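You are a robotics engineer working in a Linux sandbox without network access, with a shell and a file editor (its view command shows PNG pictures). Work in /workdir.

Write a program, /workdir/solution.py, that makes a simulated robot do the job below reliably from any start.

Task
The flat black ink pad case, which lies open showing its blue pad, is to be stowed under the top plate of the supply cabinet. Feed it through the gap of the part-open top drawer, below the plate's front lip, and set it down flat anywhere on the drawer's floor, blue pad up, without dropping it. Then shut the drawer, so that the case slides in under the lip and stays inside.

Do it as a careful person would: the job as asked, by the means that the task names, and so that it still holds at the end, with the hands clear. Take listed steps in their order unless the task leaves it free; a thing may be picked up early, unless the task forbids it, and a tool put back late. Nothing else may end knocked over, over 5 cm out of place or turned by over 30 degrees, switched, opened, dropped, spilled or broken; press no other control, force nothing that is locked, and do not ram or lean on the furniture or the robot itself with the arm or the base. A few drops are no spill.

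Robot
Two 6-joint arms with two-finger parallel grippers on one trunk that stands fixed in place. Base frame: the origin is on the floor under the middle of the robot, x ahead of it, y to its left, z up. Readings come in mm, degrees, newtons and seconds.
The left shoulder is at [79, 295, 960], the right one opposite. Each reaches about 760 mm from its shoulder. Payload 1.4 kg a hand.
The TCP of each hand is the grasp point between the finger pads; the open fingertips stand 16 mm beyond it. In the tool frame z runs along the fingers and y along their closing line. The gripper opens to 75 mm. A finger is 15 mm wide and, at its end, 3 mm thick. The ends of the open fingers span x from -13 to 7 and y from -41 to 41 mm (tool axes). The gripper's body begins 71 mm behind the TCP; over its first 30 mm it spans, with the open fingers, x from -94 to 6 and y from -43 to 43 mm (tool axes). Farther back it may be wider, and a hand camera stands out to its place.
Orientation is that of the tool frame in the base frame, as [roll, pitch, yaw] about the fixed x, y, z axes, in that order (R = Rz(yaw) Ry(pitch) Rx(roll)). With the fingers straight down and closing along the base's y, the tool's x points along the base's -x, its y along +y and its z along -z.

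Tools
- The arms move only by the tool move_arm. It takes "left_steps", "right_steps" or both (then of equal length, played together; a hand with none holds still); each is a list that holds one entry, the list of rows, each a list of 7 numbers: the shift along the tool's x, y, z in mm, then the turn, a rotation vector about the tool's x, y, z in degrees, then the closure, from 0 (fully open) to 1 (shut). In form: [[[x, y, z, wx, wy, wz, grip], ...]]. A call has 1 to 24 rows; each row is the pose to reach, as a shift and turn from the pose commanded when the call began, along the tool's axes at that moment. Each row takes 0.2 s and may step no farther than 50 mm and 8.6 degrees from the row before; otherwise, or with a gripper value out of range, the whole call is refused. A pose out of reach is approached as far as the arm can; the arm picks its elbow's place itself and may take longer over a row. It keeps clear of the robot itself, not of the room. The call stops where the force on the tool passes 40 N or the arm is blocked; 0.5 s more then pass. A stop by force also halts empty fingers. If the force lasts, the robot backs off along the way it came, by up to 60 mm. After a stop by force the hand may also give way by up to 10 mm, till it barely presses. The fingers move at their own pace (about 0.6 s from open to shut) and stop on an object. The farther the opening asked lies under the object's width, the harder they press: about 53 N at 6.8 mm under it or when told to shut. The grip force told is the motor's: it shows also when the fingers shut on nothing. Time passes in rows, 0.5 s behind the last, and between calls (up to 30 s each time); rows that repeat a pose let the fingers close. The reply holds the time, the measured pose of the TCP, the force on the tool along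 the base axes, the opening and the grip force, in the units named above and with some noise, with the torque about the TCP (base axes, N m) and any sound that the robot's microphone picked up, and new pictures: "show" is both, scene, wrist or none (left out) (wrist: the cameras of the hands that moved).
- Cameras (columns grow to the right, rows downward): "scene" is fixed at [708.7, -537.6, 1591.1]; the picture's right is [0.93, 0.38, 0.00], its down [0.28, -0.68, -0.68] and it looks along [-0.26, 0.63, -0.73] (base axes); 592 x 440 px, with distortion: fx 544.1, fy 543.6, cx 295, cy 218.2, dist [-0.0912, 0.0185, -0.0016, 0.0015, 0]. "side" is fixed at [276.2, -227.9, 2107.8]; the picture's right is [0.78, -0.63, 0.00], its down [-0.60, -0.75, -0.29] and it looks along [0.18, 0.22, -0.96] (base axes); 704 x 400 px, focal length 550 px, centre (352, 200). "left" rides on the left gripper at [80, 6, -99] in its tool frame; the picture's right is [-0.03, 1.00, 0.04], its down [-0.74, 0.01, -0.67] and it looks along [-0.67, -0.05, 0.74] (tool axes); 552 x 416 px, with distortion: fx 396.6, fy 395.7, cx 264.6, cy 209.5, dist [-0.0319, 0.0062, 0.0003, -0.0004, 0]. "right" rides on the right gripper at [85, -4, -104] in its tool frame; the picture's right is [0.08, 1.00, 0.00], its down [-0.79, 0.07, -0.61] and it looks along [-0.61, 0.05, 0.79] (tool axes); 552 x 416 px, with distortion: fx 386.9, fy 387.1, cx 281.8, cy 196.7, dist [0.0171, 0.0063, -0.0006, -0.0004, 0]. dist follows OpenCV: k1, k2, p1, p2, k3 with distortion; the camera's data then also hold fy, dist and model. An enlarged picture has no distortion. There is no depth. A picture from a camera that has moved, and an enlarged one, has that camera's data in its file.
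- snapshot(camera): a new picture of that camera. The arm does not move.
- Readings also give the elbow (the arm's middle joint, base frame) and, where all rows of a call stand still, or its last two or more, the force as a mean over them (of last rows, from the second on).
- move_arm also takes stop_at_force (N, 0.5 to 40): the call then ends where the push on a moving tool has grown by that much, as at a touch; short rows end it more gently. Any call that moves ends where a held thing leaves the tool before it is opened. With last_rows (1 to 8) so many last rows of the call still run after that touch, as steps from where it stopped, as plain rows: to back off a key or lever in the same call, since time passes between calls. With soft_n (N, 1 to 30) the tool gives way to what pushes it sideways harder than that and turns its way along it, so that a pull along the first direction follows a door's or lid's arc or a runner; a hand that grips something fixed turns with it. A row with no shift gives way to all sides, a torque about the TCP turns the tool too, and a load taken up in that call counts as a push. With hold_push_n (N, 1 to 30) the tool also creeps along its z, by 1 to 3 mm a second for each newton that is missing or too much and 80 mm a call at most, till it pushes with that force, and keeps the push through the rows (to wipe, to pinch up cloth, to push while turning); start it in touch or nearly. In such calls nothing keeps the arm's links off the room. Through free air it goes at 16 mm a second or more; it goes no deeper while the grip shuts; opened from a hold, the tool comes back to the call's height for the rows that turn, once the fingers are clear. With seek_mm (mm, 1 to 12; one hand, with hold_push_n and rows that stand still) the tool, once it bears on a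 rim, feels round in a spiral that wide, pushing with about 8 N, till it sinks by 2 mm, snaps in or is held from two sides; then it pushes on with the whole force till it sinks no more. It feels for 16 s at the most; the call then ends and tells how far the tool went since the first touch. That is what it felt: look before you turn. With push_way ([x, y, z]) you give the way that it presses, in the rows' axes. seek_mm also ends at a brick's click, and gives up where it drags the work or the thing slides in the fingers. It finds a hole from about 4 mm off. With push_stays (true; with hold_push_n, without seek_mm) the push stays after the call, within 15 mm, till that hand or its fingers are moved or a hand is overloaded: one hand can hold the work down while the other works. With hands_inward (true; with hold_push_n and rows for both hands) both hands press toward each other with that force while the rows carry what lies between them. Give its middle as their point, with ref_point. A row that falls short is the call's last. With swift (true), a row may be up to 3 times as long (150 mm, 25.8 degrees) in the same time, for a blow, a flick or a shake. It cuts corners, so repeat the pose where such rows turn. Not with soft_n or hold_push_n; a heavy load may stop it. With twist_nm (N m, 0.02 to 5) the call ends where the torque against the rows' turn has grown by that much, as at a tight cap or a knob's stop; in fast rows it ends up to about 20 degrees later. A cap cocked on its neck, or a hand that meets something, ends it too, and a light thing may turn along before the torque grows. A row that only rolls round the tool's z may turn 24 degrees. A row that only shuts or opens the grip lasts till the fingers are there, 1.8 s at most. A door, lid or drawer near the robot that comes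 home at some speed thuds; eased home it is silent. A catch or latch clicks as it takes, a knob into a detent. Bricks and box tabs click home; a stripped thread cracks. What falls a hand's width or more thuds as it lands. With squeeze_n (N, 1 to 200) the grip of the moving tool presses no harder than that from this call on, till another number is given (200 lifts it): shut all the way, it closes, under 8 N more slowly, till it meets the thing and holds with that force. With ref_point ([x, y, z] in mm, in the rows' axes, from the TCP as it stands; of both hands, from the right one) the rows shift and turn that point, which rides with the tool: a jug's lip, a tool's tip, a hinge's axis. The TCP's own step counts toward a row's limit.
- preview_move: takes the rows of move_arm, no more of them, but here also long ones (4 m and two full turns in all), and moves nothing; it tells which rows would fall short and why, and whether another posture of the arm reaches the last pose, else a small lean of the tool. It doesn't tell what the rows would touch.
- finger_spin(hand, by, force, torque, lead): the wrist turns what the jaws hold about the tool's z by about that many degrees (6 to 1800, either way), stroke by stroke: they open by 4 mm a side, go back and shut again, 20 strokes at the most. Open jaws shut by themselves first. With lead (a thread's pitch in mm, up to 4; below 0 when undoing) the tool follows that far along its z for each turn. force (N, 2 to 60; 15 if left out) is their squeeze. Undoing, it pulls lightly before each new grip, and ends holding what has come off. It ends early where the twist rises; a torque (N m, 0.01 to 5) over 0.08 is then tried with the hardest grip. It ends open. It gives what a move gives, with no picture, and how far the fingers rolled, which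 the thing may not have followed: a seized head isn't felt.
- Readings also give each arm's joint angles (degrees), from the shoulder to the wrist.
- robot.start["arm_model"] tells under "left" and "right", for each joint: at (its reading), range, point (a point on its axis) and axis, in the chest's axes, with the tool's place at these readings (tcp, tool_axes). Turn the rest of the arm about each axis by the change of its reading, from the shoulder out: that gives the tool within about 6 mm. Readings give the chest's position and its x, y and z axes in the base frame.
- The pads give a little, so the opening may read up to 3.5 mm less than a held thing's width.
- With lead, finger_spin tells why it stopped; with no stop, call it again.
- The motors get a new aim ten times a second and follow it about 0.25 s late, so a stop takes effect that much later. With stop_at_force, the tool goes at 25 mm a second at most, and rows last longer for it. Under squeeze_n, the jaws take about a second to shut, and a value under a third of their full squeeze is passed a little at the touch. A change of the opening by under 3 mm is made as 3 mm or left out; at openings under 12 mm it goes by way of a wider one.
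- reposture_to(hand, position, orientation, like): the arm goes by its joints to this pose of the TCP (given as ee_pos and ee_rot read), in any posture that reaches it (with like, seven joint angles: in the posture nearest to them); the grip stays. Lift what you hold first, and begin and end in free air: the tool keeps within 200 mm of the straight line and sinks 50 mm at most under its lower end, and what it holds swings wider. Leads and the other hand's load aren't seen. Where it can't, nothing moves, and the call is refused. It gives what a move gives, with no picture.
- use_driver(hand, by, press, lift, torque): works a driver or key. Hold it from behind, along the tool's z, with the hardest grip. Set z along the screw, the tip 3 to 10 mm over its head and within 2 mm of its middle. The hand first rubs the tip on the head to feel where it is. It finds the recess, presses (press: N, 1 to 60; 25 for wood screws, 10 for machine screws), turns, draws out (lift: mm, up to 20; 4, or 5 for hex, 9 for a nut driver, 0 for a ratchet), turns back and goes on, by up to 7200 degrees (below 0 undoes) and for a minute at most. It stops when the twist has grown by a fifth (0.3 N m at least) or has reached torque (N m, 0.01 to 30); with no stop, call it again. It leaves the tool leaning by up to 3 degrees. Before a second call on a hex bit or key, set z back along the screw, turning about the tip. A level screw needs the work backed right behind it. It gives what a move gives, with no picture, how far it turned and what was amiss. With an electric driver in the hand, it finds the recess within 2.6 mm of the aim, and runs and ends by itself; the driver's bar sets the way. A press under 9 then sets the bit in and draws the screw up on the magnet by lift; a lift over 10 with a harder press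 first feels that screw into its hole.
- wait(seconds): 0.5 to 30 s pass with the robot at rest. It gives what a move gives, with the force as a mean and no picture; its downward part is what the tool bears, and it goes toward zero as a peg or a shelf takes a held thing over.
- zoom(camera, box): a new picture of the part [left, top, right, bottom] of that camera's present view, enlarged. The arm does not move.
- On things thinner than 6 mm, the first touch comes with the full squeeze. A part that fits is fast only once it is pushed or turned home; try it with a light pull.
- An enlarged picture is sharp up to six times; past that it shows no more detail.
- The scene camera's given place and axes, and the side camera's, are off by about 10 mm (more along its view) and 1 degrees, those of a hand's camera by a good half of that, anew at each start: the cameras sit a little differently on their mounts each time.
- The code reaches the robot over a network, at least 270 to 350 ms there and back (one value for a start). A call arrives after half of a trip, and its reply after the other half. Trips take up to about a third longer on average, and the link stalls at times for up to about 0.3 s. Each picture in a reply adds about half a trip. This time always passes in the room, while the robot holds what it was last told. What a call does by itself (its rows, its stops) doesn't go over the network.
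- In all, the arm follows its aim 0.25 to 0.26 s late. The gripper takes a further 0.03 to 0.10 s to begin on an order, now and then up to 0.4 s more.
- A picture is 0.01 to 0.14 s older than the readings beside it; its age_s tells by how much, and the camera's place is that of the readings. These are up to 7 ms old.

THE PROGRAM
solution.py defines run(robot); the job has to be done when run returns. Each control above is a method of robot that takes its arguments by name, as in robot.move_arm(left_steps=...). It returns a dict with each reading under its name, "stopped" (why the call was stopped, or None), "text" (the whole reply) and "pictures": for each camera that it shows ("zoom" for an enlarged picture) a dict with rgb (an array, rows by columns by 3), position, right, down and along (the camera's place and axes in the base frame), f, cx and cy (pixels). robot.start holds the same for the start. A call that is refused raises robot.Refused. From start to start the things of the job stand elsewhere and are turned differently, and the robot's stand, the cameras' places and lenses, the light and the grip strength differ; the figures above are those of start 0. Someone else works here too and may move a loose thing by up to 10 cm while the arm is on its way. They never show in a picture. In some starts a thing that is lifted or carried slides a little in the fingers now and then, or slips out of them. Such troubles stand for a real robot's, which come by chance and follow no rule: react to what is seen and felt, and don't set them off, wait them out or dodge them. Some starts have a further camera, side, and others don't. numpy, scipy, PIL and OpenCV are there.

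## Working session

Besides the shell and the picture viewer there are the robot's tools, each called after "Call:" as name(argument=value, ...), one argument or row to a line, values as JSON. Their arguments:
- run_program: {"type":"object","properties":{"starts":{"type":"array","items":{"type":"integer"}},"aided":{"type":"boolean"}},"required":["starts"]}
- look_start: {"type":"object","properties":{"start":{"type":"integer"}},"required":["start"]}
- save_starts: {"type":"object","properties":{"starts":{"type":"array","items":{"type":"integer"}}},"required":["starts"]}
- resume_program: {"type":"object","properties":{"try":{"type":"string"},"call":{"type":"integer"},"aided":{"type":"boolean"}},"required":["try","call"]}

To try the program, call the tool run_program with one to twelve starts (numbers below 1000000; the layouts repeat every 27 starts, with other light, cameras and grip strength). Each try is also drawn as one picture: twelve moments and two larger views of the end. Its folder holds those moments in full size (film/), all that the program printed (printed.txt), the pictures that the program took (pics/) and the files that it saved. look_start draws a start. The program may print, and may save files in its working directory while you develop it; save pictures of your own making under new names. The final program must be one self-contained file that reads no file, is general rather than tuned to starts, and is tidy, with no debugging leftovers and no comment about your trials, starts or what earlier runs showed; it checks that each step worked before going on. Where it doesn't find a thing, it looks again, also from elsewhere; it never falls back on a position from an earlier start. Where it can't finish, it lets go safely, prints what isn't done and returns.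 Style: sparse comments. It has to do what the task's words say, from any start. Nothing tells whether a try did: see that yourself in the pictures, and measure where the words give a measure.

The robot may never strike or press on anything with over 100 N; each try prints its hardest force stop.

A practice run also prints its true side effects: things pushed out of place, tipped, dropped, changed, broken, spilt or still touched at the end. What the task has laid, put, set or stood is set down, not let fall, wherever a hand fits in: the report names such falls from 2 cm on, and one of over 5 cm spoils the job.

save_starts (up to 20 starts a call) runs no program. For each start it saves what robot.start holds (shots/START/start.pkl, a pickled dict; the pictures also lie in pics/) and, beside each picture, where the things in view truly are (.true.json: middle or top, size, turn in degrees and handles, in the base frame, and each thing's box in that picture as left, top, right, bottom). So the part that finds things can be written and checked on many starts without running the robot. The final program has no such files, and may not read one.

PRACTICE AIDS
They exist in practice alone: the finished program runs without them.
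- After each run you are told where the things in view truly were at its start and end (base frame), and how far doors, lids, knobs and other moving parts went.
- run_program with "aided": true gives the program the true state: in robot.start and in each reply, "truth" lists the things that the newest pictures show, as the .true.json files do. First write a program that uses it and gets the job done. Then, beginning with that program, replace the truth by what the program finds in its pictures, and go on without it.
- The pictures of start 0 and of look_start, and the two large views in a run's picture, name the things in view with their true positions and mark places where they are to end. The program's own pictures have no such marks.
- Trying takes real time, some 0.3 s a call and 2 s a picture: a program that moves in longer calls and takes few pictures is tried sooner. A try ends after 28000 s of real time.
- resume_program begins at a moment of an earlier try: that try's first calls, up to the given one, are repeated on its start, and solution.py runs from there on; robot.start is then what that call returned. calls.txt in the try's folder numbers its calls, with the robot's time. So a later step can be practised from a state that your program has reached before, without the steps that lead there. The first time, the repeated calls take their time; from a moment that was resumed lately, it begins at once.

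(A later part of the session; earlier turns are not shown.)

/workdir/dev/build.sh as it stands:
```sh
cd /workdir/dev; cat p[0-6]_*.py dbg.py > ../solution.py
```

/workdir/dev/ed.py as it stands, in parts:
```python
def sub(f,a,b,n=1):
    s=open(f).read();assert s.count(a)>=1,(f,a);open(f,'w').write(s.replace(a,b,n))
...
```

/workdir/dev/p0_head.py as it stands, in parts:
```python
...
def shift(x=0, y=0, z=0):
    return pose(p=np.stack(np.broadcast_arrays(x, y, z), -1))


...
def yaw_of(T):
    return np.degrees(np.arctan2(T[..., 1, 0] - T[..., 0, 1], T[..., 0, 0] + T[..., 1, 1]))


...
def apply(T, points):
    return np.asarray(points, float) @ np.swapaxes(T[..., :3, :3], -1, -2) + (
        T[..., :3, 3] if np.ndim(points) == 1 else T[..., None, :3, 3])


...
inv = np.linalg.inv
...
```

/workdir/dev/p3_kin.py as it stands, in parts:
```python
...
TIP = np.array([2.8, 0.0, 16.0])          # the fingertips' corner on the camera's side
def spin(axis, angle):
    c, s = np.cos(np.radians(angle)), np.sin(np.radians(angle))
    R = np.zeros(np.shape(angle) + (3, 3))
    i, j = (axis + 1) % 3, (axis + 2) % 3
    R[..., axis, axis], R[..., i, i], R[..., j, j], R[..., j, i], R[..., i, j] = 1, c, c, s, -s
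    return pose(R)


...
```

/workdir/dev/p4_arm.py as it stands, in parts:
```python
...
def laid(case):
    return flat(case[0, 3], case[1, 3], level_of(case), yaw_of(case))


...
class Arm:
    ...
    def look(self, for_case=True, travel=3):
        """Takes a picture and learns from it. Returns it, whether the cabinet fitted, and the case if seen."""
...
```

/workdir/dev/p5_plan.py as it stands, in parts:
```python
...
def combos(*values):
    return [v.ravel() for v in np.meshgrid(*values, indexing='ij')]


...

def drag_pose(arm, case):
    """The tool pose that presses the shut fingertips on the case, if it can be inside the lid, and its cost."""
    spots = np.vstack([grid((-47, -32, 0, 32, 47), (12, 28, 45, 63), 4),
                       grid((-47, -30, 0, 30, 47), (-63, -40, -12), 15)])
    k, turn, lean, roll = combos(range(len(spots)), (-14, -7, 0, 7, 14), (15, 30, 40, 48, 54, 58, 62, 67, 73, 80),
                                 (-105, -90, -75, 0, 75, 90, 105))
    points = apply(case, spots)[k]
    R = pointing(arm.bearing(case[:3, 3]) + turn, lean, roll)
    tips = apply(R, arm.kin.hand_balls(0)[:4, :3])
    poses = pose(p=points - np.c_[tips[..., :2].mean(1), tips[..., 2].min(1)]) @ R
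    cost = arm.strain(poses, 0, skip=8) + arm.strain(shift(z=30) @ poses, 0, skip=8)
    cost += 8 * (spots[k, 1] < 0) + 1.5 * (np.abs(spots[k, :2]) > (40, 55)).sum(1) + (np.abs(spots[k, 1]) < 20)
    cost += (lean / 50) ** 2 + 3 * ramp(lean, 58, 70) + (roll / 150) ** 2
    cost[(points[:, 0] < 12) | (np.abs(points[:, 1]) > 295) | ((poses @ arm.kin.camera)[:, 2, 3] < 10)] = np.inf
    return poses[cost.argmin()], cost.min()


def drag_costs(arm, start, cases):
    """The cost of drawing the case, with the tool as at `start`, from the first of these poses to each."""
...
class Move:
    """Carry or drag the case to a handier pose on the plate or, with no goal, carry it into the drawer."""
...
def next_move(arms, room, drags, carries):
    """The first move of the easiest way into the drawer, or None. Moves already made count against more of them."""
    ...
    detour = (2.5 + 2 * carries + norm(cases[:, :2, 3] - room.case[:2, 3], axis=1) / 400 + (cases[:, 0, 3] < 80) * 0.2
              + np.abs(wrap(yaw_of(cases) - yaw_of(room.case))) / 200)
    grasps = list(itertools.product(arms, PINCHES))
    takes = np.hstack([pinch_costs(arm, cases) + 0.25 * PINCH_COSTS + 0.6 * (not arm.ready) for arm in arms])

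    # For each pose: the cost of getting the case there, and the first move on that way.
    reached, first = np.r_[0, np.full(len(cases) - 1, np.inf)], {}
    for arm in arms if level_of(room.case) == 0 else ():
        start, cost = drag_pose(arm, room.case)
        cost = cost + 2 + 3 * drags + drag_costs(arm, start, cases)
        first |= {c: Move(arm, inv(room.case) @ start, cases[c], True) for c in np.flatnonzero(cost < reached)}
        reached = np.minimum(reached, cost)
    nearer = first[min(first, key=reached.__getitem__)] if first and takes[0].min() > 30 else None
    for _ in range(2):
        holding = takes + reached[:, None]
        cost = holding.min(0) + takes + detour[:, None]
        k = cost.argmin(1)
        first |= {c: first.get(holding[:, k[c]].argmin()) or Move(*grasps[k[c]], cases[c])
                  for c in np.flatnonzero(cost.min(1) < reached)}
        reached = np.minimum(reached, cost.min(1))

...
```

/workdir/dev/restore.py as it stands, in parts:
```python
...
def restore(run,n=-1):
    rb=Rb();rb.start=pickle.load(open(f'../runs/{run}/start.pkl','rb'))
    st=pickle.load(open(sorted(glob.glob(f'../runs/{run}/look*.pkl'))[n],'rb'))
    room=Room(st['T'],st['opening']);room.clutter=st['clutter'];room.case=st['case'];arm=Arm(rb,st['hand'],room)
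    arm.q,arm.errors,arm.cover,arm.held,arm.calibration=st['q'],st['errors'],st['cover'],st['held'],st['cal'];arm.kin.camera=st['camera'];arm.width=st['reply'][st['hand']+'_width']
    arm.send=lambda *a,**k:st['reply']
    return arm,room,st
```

```bash
cd /workdir && cat dev/p4_arm.py; cat dev/x_far.py; cat dev/restore.py; cat dev/t_plan.py; cat dev/ed.py
```

```text
# ---------------------------------------------------------------- the room and the arms in it

SURROUNDINGS = np.array([box(590, 900, -2000, 2000, -900, 1500), box(170, 600, -2000, -500, -900, 1500),
                         box(-34, 590, -300, 300, -900, -230)])       # wall, shelves, lower handles
TRUNK = np.array([box(-200, 160, -500, 500, 750, 890), box(-90, 70, -80, 80, 0, 1600)])       # base frame
CASE_BALLS = np.vstack([string((x, y0, z), (x, y1, z), 5, r) for x in (-50, -25, 0, 25, 50)
                        for y0, y1, z, r in ((-66, -7, 8, 8), (7, 68, 4, 5))])
CASE_OUTLINE = corners(box(-55, 55, -72, 72, 0, 16))
OPEN, PINCH = 75.0, 26.0


def clearance(centres, radii, boxes):
    least = np.full(centres.shape[:-1], np.inf, np.float32)
    centres = np.moveaxis(centres, -1, 0).astype(np.float32)
    for low, high in np.float32(boxes):
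        gaps = [np.maximum(np.maximum(a - c, c - b), 0) for a, b, c in zip(low, high, centres)]
        least = np.minimum(least, sum(g * g for g in gaps))
    return (np.sqrt(least) - radii).min(-1)


def between(A, B, step=12):
    """Poses on the straight way from A (left out) to B."""
    way, turn = B[:3, 3] - A[:3, 3], turn_of(B[:3, :3] @ A[:3, :3].T)
    t = np.linspace(0, 1, 2 + int(max(norm(way), 3 * norm(turn)) / step))[1:, None]
    return pose(turned(t * turn) @ A[:3, :3], A[:3, 3] + t * way)


def laid(case):
    return flat(case[0, 3], case[1, 3], level_of(case), yaw_of(case))


def lies_flat(case):
    return tilt_of(case) < 6 and abs(case[2, 3] - level_of(case)) < 11


def error_of(T):
    return np.r_[T[:3, 3], turn_of(T[:3, :3])]


class Room:
    """What is known of the cabinet. T is its pose in the base frame; all else is in its own frame."""

    def __init__(self, T, opening):
        self.T, self.opening = T, opening
        self.case = None
        self.clutter = {0: [], FLOOR: []}       # boxes around the things on the plate and in the drawer
        self.shunned = []                       # places along the gap that have been tried

    def solids(self, opening=None):
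        drawer = DRAWER - (self.opening if opening is None else opening, 0, 0)
        return np.array([*CARCASS, *drawer, *SURROUNDINGS, *self.clutter[0], *self.clutter[FLOOR]])


class Arm:
    """An arm in the cabinet's frame.

    The readings are off by joint offsets, and the cabinet's pose by the fixed camera's error; a Kalman
    filter learns both from the hand camera's pictures.
    """

    PRIOR = spreads(1.5, 2, 2.5, 3, 1.8, 2.2, 14, 14, 14, 0.7, 0.7, 1.2)

    def __init__(self, robot, hand, room):
        self.robot, self.hand, self.room = robot, hand, room
        self.kin = Kinematics(robot.start, hand)
        self.errors = np.zeros(12)
        self.cover = self.PRIOR
        self.q = self.kin.joints(reading(robot.start, hand))[0]
        self.body = TRUNK           # what it keeps clear of in the base frame
        self.calibration = 0        # how well the hand camera's place is known
        self.ready = False          # whether the hand camera has seen the cabinet
        self.held = None            # the case's pose in the tool frame
        self.trail = []             # the way that the hand has come
        self.note(robot.start)
        self.asked = OPEN

    def note(self, reply):
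        q = self.kin.joints(reading(reply, self.hand))[0]
        travel = np.abs(q - self.q)
        self.cover = self.cover + spreads(0.25 * ramp(travel, 0, 4) + 0.008 * travel, [0.3] * 3, [0] * 3)
        self.q, self.width = q, reply[self.hand + '_width']
        self.force = self.room.T[:3, :3].T @ reply[self.hand + '_ft_force']

    def origin(self, errors=None):
        """The base frame."""
        return small((self.errors if errors is None else errors)[6:]) @ inv(self.room.T)

    def tool(self, errors=None):
        errors = self.errors if errors is None else errors
        return self.origin(errors) @ self.kin.tool(self.q + errors[:6])

    def pose_at(self, q):
        return self.origin() @ self.kin.tool(q + self.errors[:6])

    def joints(self, T):
        return self.kin.joints(inv(self.origin()) @ T, self.errors[:6])

    def bearing(self, point):
        return np.degrees(np.arctan2(*(point - apply(self.origin(), self.kin.base))[1::-1]))

    def strain(self, T, width, held=None, solids=None, margin=12, skip=0):
        """A cost of tool poses that grows near joint limits and solids; `skip` leaves out fingertip balls."""
        q, room = self.joints(T)
        cost, fits = np.full(room.shape, np.inf), room > 0
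        if fits.any():
            solids = self.room.solids() if solids is None else solids
            centres, radii = self.kin.balls(q[fits] + self.errors[:6], width)
            clear = np.minimum(clearance(apply(self.origin(), centres[:, skip:]), radii[skip:], solids),
                               clearance(centres, radii, self.body))
            if held is not None:
                clear = np.minimum(clear, clearance(apply(T[fits] @ held, CASE_BALLS[:, :3]), CASE_BALLS[:, 3], solids))
            cost[fits] = np.where(clear > 2, np.exp(3 - 3 * clear / margin) + np.exp((5 - room[fits]) / 3), np.inf)
        return cost

    # ------------------------------------------------------------ moving

    def send(self, rows, **options):
        rows = [[*map(float, row), 1 - self.asked / OPEN] for row in rows]
        reply = self.robot.move_arm(**{self.hand + '_steps': [rows]}, **options)
        self.note(reply)
        if self.held is not None and self.width < 0.8:
            self.held = None
            raise Trouble('the case slipped out of the fingers')
        return reply

    def follow(self, path, pace=30, **options):
        """Moves through tool poses, by at most `pace` mm in a row."""
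        aims = np.array([self.kin.tool(self.q), *self.kin.tool(self.joints(np.array(path))[0])])
        aims = np.concatenate([aims[:1], *(between(A, B, 1) for A, B in zip(aims, aims[1:]))])
        steps = inv(aims[:-1]) @ aims[1:]
        due = np.cumsum(np.maximum(norm(steps[:, :3, 3], axis=1) / pace,
                                   norm(turn_of(steps[:, :3, :3]), axis=1) / min(7, pace / 3)))
        count = max(1, int(np.ceil(due[-1])))
        aims = aims[1:][np.searchsorted(due, np.arange(1, count + 1) / count * due[-1] - 1e-9)]
        last = self.kin.tool(self.q)
        for part in np.array_split(aims, -(-count // 24)):
            self.trail.append(self.q)
            stopped = self.send([error_of(T) for T in inv(last) @ part], **options)['stopped']
            done = norm((part - self.kin.tool(self.q))[:, :3, 3], axis=1).argmin()
            self.trail.extend(self.kin.joints(part[:done])[0])
            last = part[-1]
            if stopped:
                raise Trouble(f'the arm was stopped ({stopped})')

    def retrace(self):
        """Goes back along the trail."""
        self.follow(self.pose_at(np.array(self.trail[::-1])), 12)

    def settle(self, T, within=1.5, pace=10):
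        """Goes straight to T and takes up what the joints' friction leaves."""
        for _ in range(4):
            miss = error_of(inv(self.tool()) @ T)
            if norm(miss[:3]) < within and norm(miss[3:]) < within * 0.6:
                return
            self.follow(between(self.tool(), T), pace)

    def route(self, stations, solids, margin):
        """The best way from the first set of joint angles to the second, by way of any of the others, or None."""
        def leg(a, b):
            length = max(norm(places[a] - places[b]), 3 * np.abs(stations[a] - stations[b]).max())
            return np.linspace(stations[a], stations[b], 2 + int(length / 12))

        places, pairs = self.pose_at(stations)[:, :3, 3], np.triu_indices(len(stations), 1)
        legs = [leg(a, b) for a, b in zip(*pairs)]
        poses = self.pose_at(np.vstack(legs))
        cost = self.strain(poses, self.width, self.held, solids, margin) + 0.4
        leaving = norm((poses[:, :3, 3] - places[0]) * (1, 1, places[0, 2] < 0), axis=1) < 15
        cost[leaving] = np.minimum(cost[leaving], 30)
        graph = np.zeros((len(stations),) * 2)
        graph[pairs] = np.add.reduceat(cost, np.cumsum([0, *map(len, legs[:-1])]))
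        costs, onward = dijkstra(graph, directed=False, indices=1, return_predecessors=True)
        if costs[0] == np.inf:
            return None
        way = [0]
        while way[-1] != 1:
            way.append(onward[way[-1]])
        return self.pose_at(np.vstack([leg(a, b)[1:] for a, b in zip(way, way[1:])]))

    def travel(self, goal, width=0, margin=22, pace=30):
        """Goes to a pose, over or round the things; the fingers narrow before that and widen after it."""
        self.grip(min(width, self.asked))
        solids = self.room.solids()
        if self.held is None and self.room.case is not None:
            solids = np.array([*solids, bounds(apply(self.room.case, CASE_OUTLINE))])
        ends = [self.tool(), goal]
        lifted = [shift(z=z - T[2, 3]) @ T for T in ends for z in (0, 35, 65, 100, 150) if z > T[2, 3] + 8]
        stations, room = self.joints(np.array(ends + lifted))
        if room[1] < 0:
            raise Trouble('the goal is out of reach')
        stations[2:] = np.clip(stations[2:], self.kin.low + 10, self.kin.high - 10)
        path = self.route(stations, solids, margin)
        if path is None:
            more = np.linspace(*stations[:2], 600) + np.random.default_rng(0).normal(0, 22, (600, 6))
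            more = more[self.strain(self.pose_at(more), self.width, self.held, solids, margin) < 1]
            path = self.route(np.vstack([stations, more[::1 + len(more) // 30]]), solids, margin)
        if path is None:
            raise Trouble('there is no free way for the arm')
        self.follow(path, pace)
        if norm((self.tool() - goal)[:3, 3]) > 45:
            raise Trouble('the arm did not get to its goal')
        self.grip(width)

    def grip(self, width):
        if width != self.asked:
            self.asked = width
            self.send(np.zeros((3, 6)))

    def press(self, due=0, way=(0, 0, -1), force=3, rows=4):
        """Creeps that way until the hand or its load bears on something.

        A halt well before `due` mm may be only the joints' friction, so it has to last.
        """
        start, halts = self.tool(), 0
        for _ in range(12):
            before = self.tool()
            self.send(np.zeros((rows, 6)), hold_push_n=force, push_way=(way @ before[:3, :3]).tolist())
            halts = halts + 1 if way @ (self.tool() - before)[:3, 3] < 1.5 else 0
            if halts > 2 * (way @ (self.tool() - start)[:3, 3] < due - 5):
                return

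    def rise(self, height=25):
        self.follow([shift(z=height) @ self.tool()], 8)

    # ------------------------------------------------------------ looking

    def picture(self):
        reply = self.send(np.zeros((1, 6)), show='wrist')
        view = View(reply['pictures'][self.hand])
        if self.calibration < 0.8 and self.width > OPEN - 5:
            camera, quality = calibrate_camera(view, reading(reply, self.hand), self.width)
            if quality > max(self.calibration, 0.55):
                self.kin.camera, self.calibration = camera, quality
        view.T, view.spacing = self.tool() @ self.kin.camera, 6
        view.hide([apply(self.tool(), part) for part in hand_parts(self.width)], 2 if self.calibration else 12)
        return view

    def sensitivity(self, frame):
        """How the errors move a frame as the camera sees it."""
        def seen(errors):
            return inv(self.tool(errors)) @ frame
        return np.array([error_of(inv(seen(self.errors)) @ seen(self.errors + 0.01 * e)) / 0.01 for e in np.eye(12)]).T

    def spot_case(self, view):
        """The lying case's pose in the camera's frame. On the plate, it also tells the plate's plane."""
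        J = self.sensitivity(shift(*self.tool()[:2, 3]))
        doubt = np.sqrt(np.diag(J @ self.cover @ J.T))
        spread = (6, 6, doubt[2] + 2, *[doubt[3:5].max() + 0.7] * 2, 4)
        T = find_case(view, inv(view.T), spread, (8, 8, 8, 3, 3, 3), self.room.case)[0]
        if T is not None and level_of(view.T @ T) == 0:
            expected = laid(view.T @ T)
            J = self.sensitivity(expected)[2:5]
            noise = spreads(1.5, 1, 1) * max(1, norm(T[:3, 3]) / 150) ** 3
            gain = self.cover @ J.T @ inv(J @ self.cover @ J.T + noise)
            self.errors = self.errors + gain @ error_of(inv(expected) @ view.T @ T)[2:5]
            self.cover = self.cover - gain @ J @ self.cover
            view.T = self.tool() @ self.kin.camera
        return T

    def spot_held(self, view):
        """Measures how the case sits in the fingers; it may have slid since the last look."""
        pinch = shift(*apply(inv(self.held), TIP))
        T = inv(self.kin.camera) @ self.held @ pinch
        for cover, reach in ((spreads(4, 4, 2, 4, 4, 2), 30), (spreads(7, 7, 3, 10, 10, 3), 70)):
            fit = search_edges(view, [case_edges], lambda x: [T @ small(x) @ inv(pinch)], cover, reach, near=True)
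            self.log('held', fit.matched, fit.seen, fit.x)
            if fit.share(0, 80) > 0.55:
                self.held = self.held @ pinch @ small(fit.x) @ inv(pinch)
                break
        return inv(self.kin.camera) @ self.held

    def spot_cabinet(self, view, travel):
        """Learns the errors, and the drawer's opening, from the cabinet's edges."""
        frame, opening, J = inv(view.T), self.room.opening, self.sensitivity(np.eye(4))
        shapes, options = [carcass_edges(opening, 3), drawer_edges(opening, 3)], []

        def place(x):
            return [frame @ small(x), frame @ small(x) @ shift(-opening - x[6])]

        for doubt, price in ((self.cover, 0), (self.cover + 0.5 * self.PRIOR, 11)):
            cover = spreads([0.5] * 3, [0.1] * 3, travel)
            cover[:6, :6] += J @ doubt @ J.T
            fit = search_edges(view, shapes, place, cover, 70, seeds=3)
            jump = norm((small(fit.x) @ self.tool() - self.tool())[:3, 3])
            options.append((fit.merit - price - jump, fit, doubt, cover))
        _, fit, doubt, cover = max(options, key=lambda option: option[0])
        self.log('cabinet', fit.matched, fit.seen, fit.x, round(fit.surprise, 1), 'RESET' * (doubt is not self.cover))
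        if fit.share([0, 1], 50) < 0.56 + 0.015 * fit.surprise:
            return False
        gain = doubt @ J.T @ inv(cover[:6, :6])
        self.errors = self.errors + gain @ fit.x[:6]
        self.cover = doubt - gain @ (cover - fit.cover)[:6, :6] @ gain.T
        self.room.opening += fit.x[6]
        view.T = self.tool() @ self.kin.camera
        return True

    def look(self, for_case=True, travel=3):
        """Takes a picture and learns from it. Returns it, whether the cabinet fitted, and the case if seen."""
        view, case = self.picture(), None
        if for_case:
            case = self.spot_case(view) if self.held is None else self.spot_held(view)
        if case is not None:
            view.hide([apply(view.T @ case, CASE_OUTLINE)], 3)
        fitted = self.spot_cabinet(view, travel)
        self.ready |= fitted
        return view, fitted, None if case is None else view.T @ case

    def log(self, *a):
        pass
from restore import *
arm,room,st=restore(sys.argv[1],1);arm.ready=True;room.case=laid(arm.look()[2]);case=room.case;print(case[:2,3],yaw_of(case))
spots = np.vstack([grid((-50,-47, -30, 0, 30, 47,50), (-67,-63, -40, -10), 15),grid((-50,-47, -30, 0, 30, 47,50), (67,63, 45, 28,12), 4),grid((-50,-47,-30,0,30,47,50),(67,63,45),8)])
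k, turn, lean, roll = combos(range(len(spots)), (-21,-14,-7, 0,7, 14,21), (54,56,58,60,62,64,67,73,80,86), (-120,-105, -90,-75,-60, 0, 60,75, 90,105,120))
points = apply(case, spots)[k]
R = pointing(arm.bearing(case[:3, 3]) + turn, lean, roll)
tips = apply(R, arm.kin.hand_balls(0)[:4, :3])
poses = pose(p=points - np.c_[tips[..., :2].mean(1), tips[..., 2].min(1)]) @ R
cost = arm.strain(poses, 0, skip=8) + arm.strain(shift(z=30) @ poses, 0, skip=8)
cost[(poses @ arm.kin.camera)[:, 2, 3]<10]=np.inf
for j in range(len(spots)):
    i=np.where(k==j,cost,np.inf).argmin()
    if cost[i]<np.inf and k[i]==j:print(spots[j],points[i],turn[i],lean[i],roll[i],round(cost[i],1),*arm.joints(poses[i]))
s,c=drag_pose(arm,case);print(c,apply(s,TIP))
b=apply(arm.origin(),arm.kin.base);print(b,norm((apply(case,spots)-b)[:,:2],axis=1).min())
from util import *
log=print
exec(parts(0,1,2,3,4,5))
class Rb: pass
def restore(run,n=-1):
    rb=Rb();rb.start=pickle.load(open(f'../runs/{run}/start.pkl','rb'))
    st=pickle.load(open(sorted(glob.glob(f'../runs/{run}/look*.pkl'))[n],'rb'))
    room=Room(st['T'],st['opening']);room.clutter=st['clutter'];room.case=st['case'];arm=Arm(rb,st['hand'],room)
    arm.q,arm.errors,arm.cover,arm.held,arm.calibration=st['q'],st['errors'],st['cover'],st['held'],st['cal'];arm.kin.camera=st['camera'];arm.width=st['reply'][st['hand']+'_width']
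    arm.send=lambda *a,**k:st['reply']
    return arm,room,st
import os;os.environ['OMP_NUM_THREADS']=os.environ['OPENBLAS_NUM_THREADS']='1'
from util import *
exec(parts(0,1,2,3,4,5))
import time,multiprocessing as mp
cv2.setNumThreads(1)
R={r[:2]:r for r in pickle.load(open('cab.pkl','rb'))}
class Rb: pass
def setup(s):
    rb=Rb();rb.start=d=load(s);Tr=truth(s);M,o=true_cab(Tr);M=M@shift(26,0,101.3);room=Room(M,o);room.case=laid(inv(M)@true_case(Tr))
    v=View(d['pictures']['scene']);r=R[s,'scene']
    for h in('left','right'):k=Kinematics(d,h);c,rr=k.balls(k.joints(reading(d,h))[0],75);v.hide_balls(c,rr+16)
    for lv in(0,FLOOR): room.clutter[lv]=find_clutter(v,r[8],r[9],lv,room.case)
    if 'roll of clear tape' in Tr:
        c=apply(inv(M),np.array(Tr['roll of clear tape']['centre']));room.clutter[FLOOR]+=[box(c[0]-54,c[0]+54,c[1]-54,c[1]+54,FLOOR,FLOOR+39)]
    arms=[Arm(rb,h,room) for h in('left','right')]
    for arm, other in itertools.permutations(arms):
        centres, radii = other.kin.balls(other.joints(rest_pose(other))[0], OPEN)
        arm.body = np.array([*TRUNK, bounds(np.vstack([centres, other.kin.base]), radii.max() + 10)])
    return room,arms
L=[]
def log(*a):L.append(a)
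def one(s):
    room,arms=setup(s);t=time.time();p=next_move(arms,room,0,0);t=time.time()-t;c=L[-1][1]
    d=min(norm(apply(a.origin(),a.kin.base)[:2]-room.case[:2,3]) for a in arms)
    out=f'{s} yaw{yaw_of(room.T):.0f} o{room.opening:.0f} d{d:.0f} t{t:.0f} '+' '.join(map(str,L[-1][1:]))
    if p and p.goal is None:
        sp,c1=best_spot(p.arm,inv(p.hold));w,c2=way_in(p.arm,inv(p.hold),sp);out+=f' {apply(sp,TIP)[:2].round()} {c1:.1f} {c2:.1f} tilt{tilt_of(w@inv(p.hold)).max():.0f}'
    P=[push_pose(a) for a in arms];i=np.argmin([q[1] for q in P])
    try:
        for a in arms:a.follow=lambda p,pace,a=a:setattr(a,'q',a.joints(p[-1])[0]);a.grip=lambda w,a=a:setattr(a,'width',w);park(a)
        arms[i].travel(shift(-room.opening-30)@P[i][0]);assert P[i][1]<4
    except (Trouble,AssertionError) as t:c=99;out+=f' PUSH {P[i][1]} {t}'
    return c,out
if __name__=='__main__':
    O=mp.Pool(2).map(one,eval(sys.argv[1]),1);th=float(sys.argv[2])
    for c,o in O:
        if c>th:print(o)
    print(np.percentile([c for c,o in O],[25,50,75,90]),sum('STOP' in o for c,o in O))
def sub(f,a,b,n=1):
    s=open(f).read();assert s.count(a)>=1,(f,a);open(f,'w').write(s.replace(a,b,n))
def cut(f,a,b,new):
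    s=open(f).read();i=s.index(a);j=s.index(b,i) if b else len(s);open(f,'w').write(s[:i]+new+s[j:])
```

```bash
cd /workdir/dev && cp p5_plan.py old/p5_plan_c4.py && cat > /tmp/e.py <<'E'
from ed import *
sub('p5_plan.py','''def drag_pose(arm, case):
    """The tool pose that presses the shut fingertips on the case, if it can be inside the lid, and its cost."""''',
'''def drag_poses(arm, case):
    """The best tool poses that press the shut fingertips on the case, if it can be inside the lid, with costs."""''')
sub('p5_plan.py','''(-14, -7, 0, 7, 14), (15''','''range(-21, 22, 7), (15''')
sub('p5_plan.py','''    cost[(points[:, 0] < 12) | (np.abs(points[:, 1]) > 295) | ((poses @ arm.kin.camera)[:, 2, 3] < 10)] = np.inf
    return poses[cost.argmin()], cost.min()
''','''    cost[(points[:, 0] < 12) | (np.abs(points[:, 1]) > 295) | ((poses @ arm.kin.camera)[:, 2, 3] < 10)] = np.inf
    best = cost.reshape(len(spots), -1).argmin(1) + np.searchsorted(k, range(len(spots)))
    return [(poses[i], cost[i]) for i in best[np.argsort(cost[best])[:8]] if cost[i] < np.inf]
''')
sub('p5_plan.py','''        start, cost = drag_pose(arm, room.case)
        cost = cost + 2 + 3 * drags + drag_costs(arm, start, cases)
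        first |= {c: Move(arm, inv(room.case) @ start, cases[c], True) for c in np.flatnonzero(cost < reached)}
        reached = np.minimum(reached, cost)
''','''        for start, cost in drag_poses(arm, room.case):
            cost = cost + 2 + 3 * drags + drag_costs(arm, start, cases)
            first |= {c: Move(arm, inv(room.case) @ start, cases[c], True) for c in np.flatnonzero(cost < reached)}
            reached = np.minimum(reached, cost)
''')
E
PYTHONPATH=. python3 /tmp/e.py
cat > x_far2.py <<'E'
from restore import *
import time
arm,room,st=restore(sys.argv[1],1);arm.ready=True;room.case=laid(arm.look()[2]);case=room.case;print(case[:2,3],yaw_of(case))
t=time.time();D=drag_poses(arm,case);print(time.time()-t)
depths = (62, 90, 120, np.clip(room.case[0, 3] + 5, 76, 150))
x, y = combos(depths, np.arange(-220, 241, 46))
cases = np.concatenate([[case],shift(x, y) @ spin(2, yaw_of(case))])
for s,c in D:
    d=drag_costs(arm,s,cases);print(round(c,1),apply(s,TIP),apply(inv(case)@s,TIP),d.min(),cases[d.argmin()][:2,3],np.isfinite(d).sum())
t=time.time();m=next_move([arm],room,0,0);print(time.time()-t)
print(room.clutter)
E
python3 x_far2.py 031_start600013
```

```text
   case 1.07 0.94 [118, 140]
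[ 68.3 188.5] 71.56584673262346
0.03464627265930176
8.2 [ 23.2 157.    5.9] [-44.1  32.8   5.9] 6.2888776070843955 [ 76. 148.] 1
8.2 [ 11.3 176.2   5.9] [-29.7  50.1   5.9] inf [ 68.3 188.5] 0
15.2 [ 37.8 151.4   5.8] [-44.8  17.2   5.8] 4.8406292449339245 [ 76. 102.] 3
15.6 [ 28.  171.3   5.9] [-29.1  32.8   5.9] inf [ 68.3 188.5] 0
23.5 [ 61.2 144.4  16.9] [-44.1  -7.2  16.9] 4.012710691902671 [62. 56.] 3
plan 31.7 right drag [-44.8  17.2   5.8] 67 (array([ 76., 102.]), 72)
1.837867021560669
{0: [[[np.int64(210), np.int64(-10), 0], [np.int64(366), np.int64(46), 27]], [[np.int64(210), np.int64(-2), 0], [np.int64(334), np.int64(46), 50]], [[np.int64(210), np.int64(6), 0], [np.int64(294), np.int64(46), 75]], [[np.int64(210), np.int64(14), 0], [np.int64(258), np.int64(46), 100]]], -137.5: [[[np.float64(48.90013040901988), np.int64(114), -137.5], [np.float64(96.90013040901988), np.int64(222), -110.5]], [[np.float64(48.90013040901988), np.int64(114), -137.5], [np.float64(92.90013040901988), np.int64(218), -98.5]], [[np.float64(49.99208325635229), np.int64(106), -137.5], [np.float64(109.99208325635229), np.int64(250), -110.5]], [[np.float64(49.99208325635229), np.int64(106), -137.5], [np.float64(109.99208325635229), np.int64(234), -98.5]]]}
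```

```bash
cd /workdir/dev && sh build.sh && time python3 t_plan.py "range(100)" 14
```

```text
39 yaw-47 o164 d910 t0 80
63 yaw-46 o156 d813 t1 26.6 right drag [-45.  -68.5  16.8] 67 (array([  62., -174.]), 45)
86 yaw-95 o220 d806 t0 20.6 right drag [46.8 39.2  5.8] 62 (array([  90., -220.]), -133)
[1.8 2.7 5.3 9.1] 0
real	1m9.982s
user	2m12.575s
sys	0m4.495s
```

Call:
run_program(
  starts=[600013,63,86,1000],
)

```text
start 600013: the program ran to its end; ended at 211 s after 103 calls; force stops 0; side effects: none; picture: runs/032_start600013/film.png
truly, at the start (base frame, mm): ink pad middle [836.0, -100.0, 913.0], turned 30.0 degrees; top supply cabinet drawer inside top [758.0, -278.0, 767.0], turned -132.0 degrees; top supply cabinet drawer middle [709.0, -233.0, 785.0], slid to 154.9 (shut 0.0, open 475.0)
truly, at the end (base frame, mm): ink pad middle [754.0, -346.0, 775.0], turned 48.0 degrees; top supply cabinet drawer middle [824.0, -337.0, 785.0], slid to -0.0 (shut 0.0, open 475.0)
truly, parts that move: top supply cabinet drawer slides from 0 (shut) to 475 (open) mm: 154.9 at the start, 0 to 154.9 on the way, -0 at the end; second supply cabinet drawer slides from 0 (shut) to 475 (open) mm: 0 at the start, 0 to 0 on the way, 0 at the end; third supply cabinet drawer slides from 0 (shut) to 475 (open) mm: 0 at the start, 0 to 0 on the way, 0 at the end

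start 63: the program ran to its end; ended at 222 s after 101 calls; force stops 0; side effects: none; picture: runs/032_start63/film.png
truly, at the start (base frame, mm): ink pad middle [856.0, -133.0, 902.0], turned -1.0 degrees; top supply cabinet drawer middle [697.0, -259.0, 775.0], slid to 155.9 (shut 0.0, open 475.0)
truly, at the end (base frame, mm): ink pad middle [748.0, -341.0, 764.0], turned 141.0 degrees; top supply cabinet drawer middle [805.0, -372.0, 775.0], slid to -0.0 (shut 0.0, open 475.0); wall-side short flap middle [-28.0, 552.0, 1240.0], turned to 100.0 degrees (shut 0.0, open 100.0)
truly, parts that move: top supply cabinet drawer slides from 0 (shut) to 475 (open) mm: 155.9 at the start, 0 to 155.9 on the way, -0 at the end; wall-side short flap turns from 0 (shut) to 100 (open) degrees: 100 at the start, 100 to 100 on the way, 100 at the end; second supply cabinet drawer slides from 0 (shut) to 475 (open) mm: 0 at the start, 0 to 0 on the way, 0 at the end; third supply cabinet drawer slides from 0 (shut) to 475 (open) mm: 0 at the start, 0 to 0 on the way, 0 at the end

start 86: the program ran to its end; ended at 354 s after 156 calls; force stops 0; side effects: none; picture: runs/032_start86/film.png
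truly, at the start (base frame, mm): ink pad middle [711.0, -776.0, 913.0], turned 132.0 degrees; top supply cabinet drawer inside top [469.0, -729.0, 768.0], turned 176.0 degrees; top supply cabinet drawer middle [474.0, -663.0, 786.0], slid to 220.2 (shut 0.0, open 475.0)
truly, at the end (base frame, mm): ink pad middle [709.0, -776.0, 914.0], turned 132.0 degrees; top supply cabinet drawer inside top [469.0, -729.0, 768.0], turned 176.0 degrees; top supply cabinet drawer middle [474.0, -663.0, 786.0], slid to 220.2 (shut 0.0, open 475.0); wrapped notebook pack middle [297.0, 632.0, 948.0], turned -1.0 degrees; wall-side short flap middle [589.0, 355.0, 1251.0], turned to 100.0 degrees (shut 0.0, open 100.0); packing carton middle [605.0, 568.0, 1044.0], turned -94.0 degrees
truly, parts that move: top supply cabinet drawer slides from 0 (shut) to 475 (open) mm: 220.2 at the start, 220.2 to 220.2 on the way, 220.2 at the end; wall-side short flap turns from 0 (shut) to 100 (open) degrees: 100 at the start, 100 to 100 on the way, 100 at the end; second supply cabinet drawer slides from 0 (shut) to 475 (open) mm: 0 at the start, 0 to 0 on the way, 0 at the end
Trying again: no way into the drawer was found.
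Trying again: no way into the drawer was found.
The case is not stowed and the drawer is not shut: the arms cannot reach the case and a free place for it.

start 1000: the program ran to its end; ended at 218 s after 97 calls; force stops 0; side effects: none; picture: runs/032_start1000/film.png
truly, at the start (base frame, mm): ink pad middle [900.0, 362.0, 915.0], turned -139.0 degrees; top supply cabinet drawer inside top [703.0, 188.0, 769.0], turned -132.0 degrees; top supply cabinet drawer middle [654.0, 233.0, 788.0], slid to 213.6 (shut 0.0, open 475.0)
truly, at the end (base frame, mm): ink pad middle [910.0, 364.0, 915.0], turned -138.0 degrees; top supply cabinet drawer inside top [703.0, 188.0, 769.0], turned -132.0 degrees; top supply cabinet drawer middle [654.0, 233.0, 788.0], slid to 213.6 (shut 0.0, open 475.0); wrapped notebook pack middle [422.0, -500.0, 1080.0], turned -130.0 degrees; wrapped notebook pack middle [354.0, -573.0, 1080.0], turned -135.0 degrees
truly, parts that move: top supply cabinet drawer slides from 0 (shut) to 475 (open) mm: 213.6 at the start, 213.6 to 213.6 on the way, 213.6 at the end; second supply cabinet drawer slides from 0 (shut) to 475 (open) mm: 0 at the start, 0 to 0 on the way, 0 at the end
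Trying again: the case is not seen where it was.
Trying again: no way into the drawer was found.
Trying again: no way into the drawer was found.
The case is not stowed and the drawer is not shut: the arms cannot reach the case and a free place for it.
```

```bash
cd /workdir && cat sl.sh; for s in 86 1000; do echo == $s; grep -E "^(plan|seen|touch|dragged|TROUBLE|!!)" runs/032_start$s/log.txt; done; for s in 86 1000; do d=$(ls -d runs/*_start$s | tail -2 | head -1); echo == $d; grep -E "^(plan|seen|touch|dragged|TROUBLE|!!)" $d/log.txt; done
```

```text
#!/bin/sh
# short log
r=$1; shift
for s in "$@"; do echo "== $s"; grep -v -e '^look' -e '^   ' -e '^s[ci][ed][ne]' /workdir/runs/${r}_start$s/log.txt | tr -s ' ' | sed -e 's,np.float64,,g' -e 's,\(\.[0-9][0-9]\)[0-9]*,\1,g' -e 's,array,,g' | cut -c1-200; done
== 86
seen [ 94.  247.2  -0.2] -133.55 tilt 0.15
plan 38.6 right drag [44.7 -6.9 19.8] 73 (array([ 99., -36.]), -134)
touch [-1.3  0.1  0.1] [-1.1 -1.9  3.9]
!! 23 None right hand out of reach, approached as far as the arm can: row 2 (row 2: joint 6 at its end (1 is at the shoulder); short by 4.0 mm and 0.0 degrees) | right joints allow a turn about the tool's z of: [240.0, 0.0]
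dragged [-6.9 14.6  4.6] [-1.6  7.   4.1]
seen [ 96.1 256.   -2.9] -133.92 tilt 0.76
plan 80
TROUBLE no way into the drawer was found
seen [ 95.5 248.4  -0.5] -133.55 tilt 0.13
plan 44.5 right drag [44.7 -6.9 19.8] 73 (array([100.5, -36. ]), -134)
touch [-1.   2.1  1.3] [1.8 5.6 1.9]
dragged [-5.7  3.3  7.6] [-0.5  7.4  4.5]
seen [103.8 281.1  -9.9] -133.86 tilt 2.12
plan 80
TROUBLE no way into the drawer was found
seen [ 94.6 247.5  -0.2] -133.85 tilt 0.08
plan 46.7 right drag [44.7 -6.9 19.8] 73 (array([ 99.6, -36. ]), -134)
touch [-1.3  1.1  0.9] [-0.6  0.2  2.6]
dragged [-3.9  1.3  7.7] [-2.   6.7  4.8]
seen [ 94.5 247.1  -0.1] -133.82 tilt 0.08
plan 49.5 right drag [44.7 -6.9 19.8] 73 (array([ 99.5, -36. ]), -134)
touch [-0.5  2.   0.2] [-1.1 -1.5  2.5]
dragged [-5.6  3.7  8. ] [-3.   8.2  6.7]
seen [103.6 286.9 -12.3] -136.67 tilt 2.55
seen [ 94.6 246.9  -0.1] -133.65 tilt 0.18
plan 52.6 right drag [44.7 -6.9 19.8] 73 (array([ 99.6, -36. ]), -134)
touch [0.7 0.4 1.3] [ 1.2  3.5 -0.5]
dragged [-3.5  1.8  6.6] [-1.6  6.9  4.3]
seen [104.1 284.2 -11.4] -131.85 tilt 1.93
seen [ 93.5 245.    0.1] -133.04 tilt 0.26
plan 53.9 right drag [44.8 -6.8 19.8] 73 (array([ 98.5, -36. ]), -133)
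touch [-1.7  0.7  0.1] [1.4 1.3 3.2]
dragged [-6.8  5.3  7.4] [-2.2  6.8  5.1]
seen [105.6 288.7 -12. ] -133.78 tilt 1.73
seen [ 93.8 245.    0.2] -133.1 tilt 0.22
plan 57.2 right drag [44.8 -6.8 19.8] 73 (array([ 98.8, -36. ]), -133)
touch [-1.3  0.4 -0.4] [ -6.2 -10.    4.5]
dragged [-4.8  4.2  8.2] [-3.7  6.6  4.6]
seen [ 98.1 259.2  -4.2] -131.91 tilt 0.73
plan 80
== 1000
seen [101.8 262.7   0.7] -97.83 tilt 0.2
plan 56.2 left drag [ 48.7 -34.6  19.8] 73 (array([106.8, -36. ]), -98)
touch [-3.7 -0.5  1. ] [-5.4 -6.1  3.6]
!! 22 None left hand out of reach, approached as far as the arm can: row 15 (row 15: joint 6 at its end (1 is at the shoulder); short by 2.0 mm and 0.0 degrees) | left joints allow a turn about the tool's z of: [240.0, 0.0]
!! 23 None left hand out of reach, approached as far as the arm can: row 1 (row 1: joint 6 at its end (1 is at the shoulder); short by 8.0 mm and 0.0 degrees) | left joints allow a turn about the tool's z of: [240.0, 0.0]
dragged [-8.6 32.2  6.5] [-0.1  5.6  5.7]
seen [ 99.2 258.    2.2] -100.1 tilt 0.3
plan 47.6 left drag [ 48.5 -34.6  19.8] 73 (array([104.2, -36. ]), -100)
touch [0.  0.8 0.7] [2.1 3.2 1.4]
!! 40 None left hand out of reach, approached as far as the arm can: row 13 (row 13: joint 6 at its end (1 is at the shoulder); short by 5.0 mm and 0.0 degrees) | left joints allow a turn about the tool's z of: [240.0, 0.0]
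!! 41 None left hand out of reach, approached as far as the arm can: row 1 (row 1: joint 6 at its end (1 is at the shoulder); short by 8.0 mm and 0.0 degrees) | left joints allow a turn about the tool's z of: [240.0, 0.0]
dragged [-7.1 51.9  4.8] [0.1 7.1 4.9]
seen [ 94.1 259.5   2.3] -108.96 tilt 1.33
plan 80 left drag [ 43.2 -44.1  17. ] 80 (array([ 90., 194.]), -109)
TROUBLE the case is not seen where it was
seen [132.4 296.4 -13.1] -98.61 tilt 2.94
seen [ 95.4 255.7   4.7] -96.75 tilt 0.51
plan 52.4 left drag [ 31.8 -34.7  19.8] 73 (array([100.4, -36. ]), -97)
touch [ 5.2 -4.4  5.6] [-6.3 -6.9  3.5]
!! 83 None left hand out of reach, approached as far as the arm can: row 1 (row 1: joint 6 at its end (1 is at the shoulder); short by 2.0 mm and 0.0 degrees) | left joints allow a turn about the tool's z of: [240.0, 0.0]
dragged [-4.  20.  -3.6] [-0.3  6.   5.6]
seen [111.3 274.2   0.1] -97.68 tilt 0.22
plan 80
TROUBLE no way into the drawer was found
seen [112.  275.1  -0.5] -97.23 tilt 0.4
plan 80
TROUBLE no way into the drawer was found
seen [110.9 271.1   0.2] -96.06 tilt 0.5
plan 80
== runs/026_start86
seen [ 94.  247.1   0. ] -133.61 tilt 0.25
plan 45.1 right drag [ 47.3 -17.6  16.9] 73 (array([ 120., -220.]), -134)
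touch [-2.1 -0.5 -2.6] [0.6 1.7 3. ]
dragged [  4.3  -3.4 -13.1] [ 0.9 -0.4  7. ]
seen [ 89.9 184.2   0.7] -123.44 tilt 0.21
plan 14.8 right drag [30.6 22.4  5.7] 58 (array([  90., -220.]), -123)
touch [-4.1  1.2 -1.3] [-0.   0.4  2.3]
dragged [ 4.6 -5.   0.1] [3.  2.2 6.2]
seen [ 107.7 -200.2    0.3] -152.83 tilt 0.42
plan 3.5 right  [ 0.  70.5  2. ] 29 (array([  90., -220.]), -173)
touch [-3.5 -0.1  4.5] [2.9 1.5 5.6]
seen [  86.5 -219.3   -0.7] -173.1 tilt 1.23
plan 0.4 right  [54. 24.  2.] 21 None
touch [ 0.  -0.1  3.8] [3.2 1.3 5.5]
seen [ -46.7  -21.7 -140. ] -178.76 tilt 2.21
== runs/030_start1000
seen [101.3 261.8   0.8] -98.1 tilt 0.11
plan 80 left drag [ 42.9 -66.8  17. ] 80 (array([106.3, 194. ]), -98)
touch [-2.   0.9 -1.4] [-8.5 -9.8  3.7]
dragged [-4.1  4.2 -1.5] [1.2 7.3 3.3]
seen [106.9 194.7   2.6] -95.46 tilt 0.43
plan 80 left drag [ 31.9 -57.7  19.2] 58 (array([ 90., 148.]), -95)
touch [-3.4  3.1 -1.1] [4.  5.  2.1]
dragged [-0.1  0.4 -1.3] [6.2 7.  1.5]
seen [ 90.3 149.1  -0.2] -91.89 tilt 0.22
plan 21.3 left drag [41.9  9.2  5.7] 58 (array([  90., -128.]), -92)
touch [-3.9  6.2  4.9] [1.3 1.3 3.1]
dragged [ 4.6 -6.  -1.9] [5.3 2.6 6.7]
seen [  88.1 -132.     0.6] -94.12 tilt 0.71
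plan 3.6 left  [54. 24.  2.] 41 None
touch [-1.8  4.9  4.3] [7.  2.1 1.8]
seen [ -36.1 -150.6 -137.6] -158.97 tilt 0.76
```

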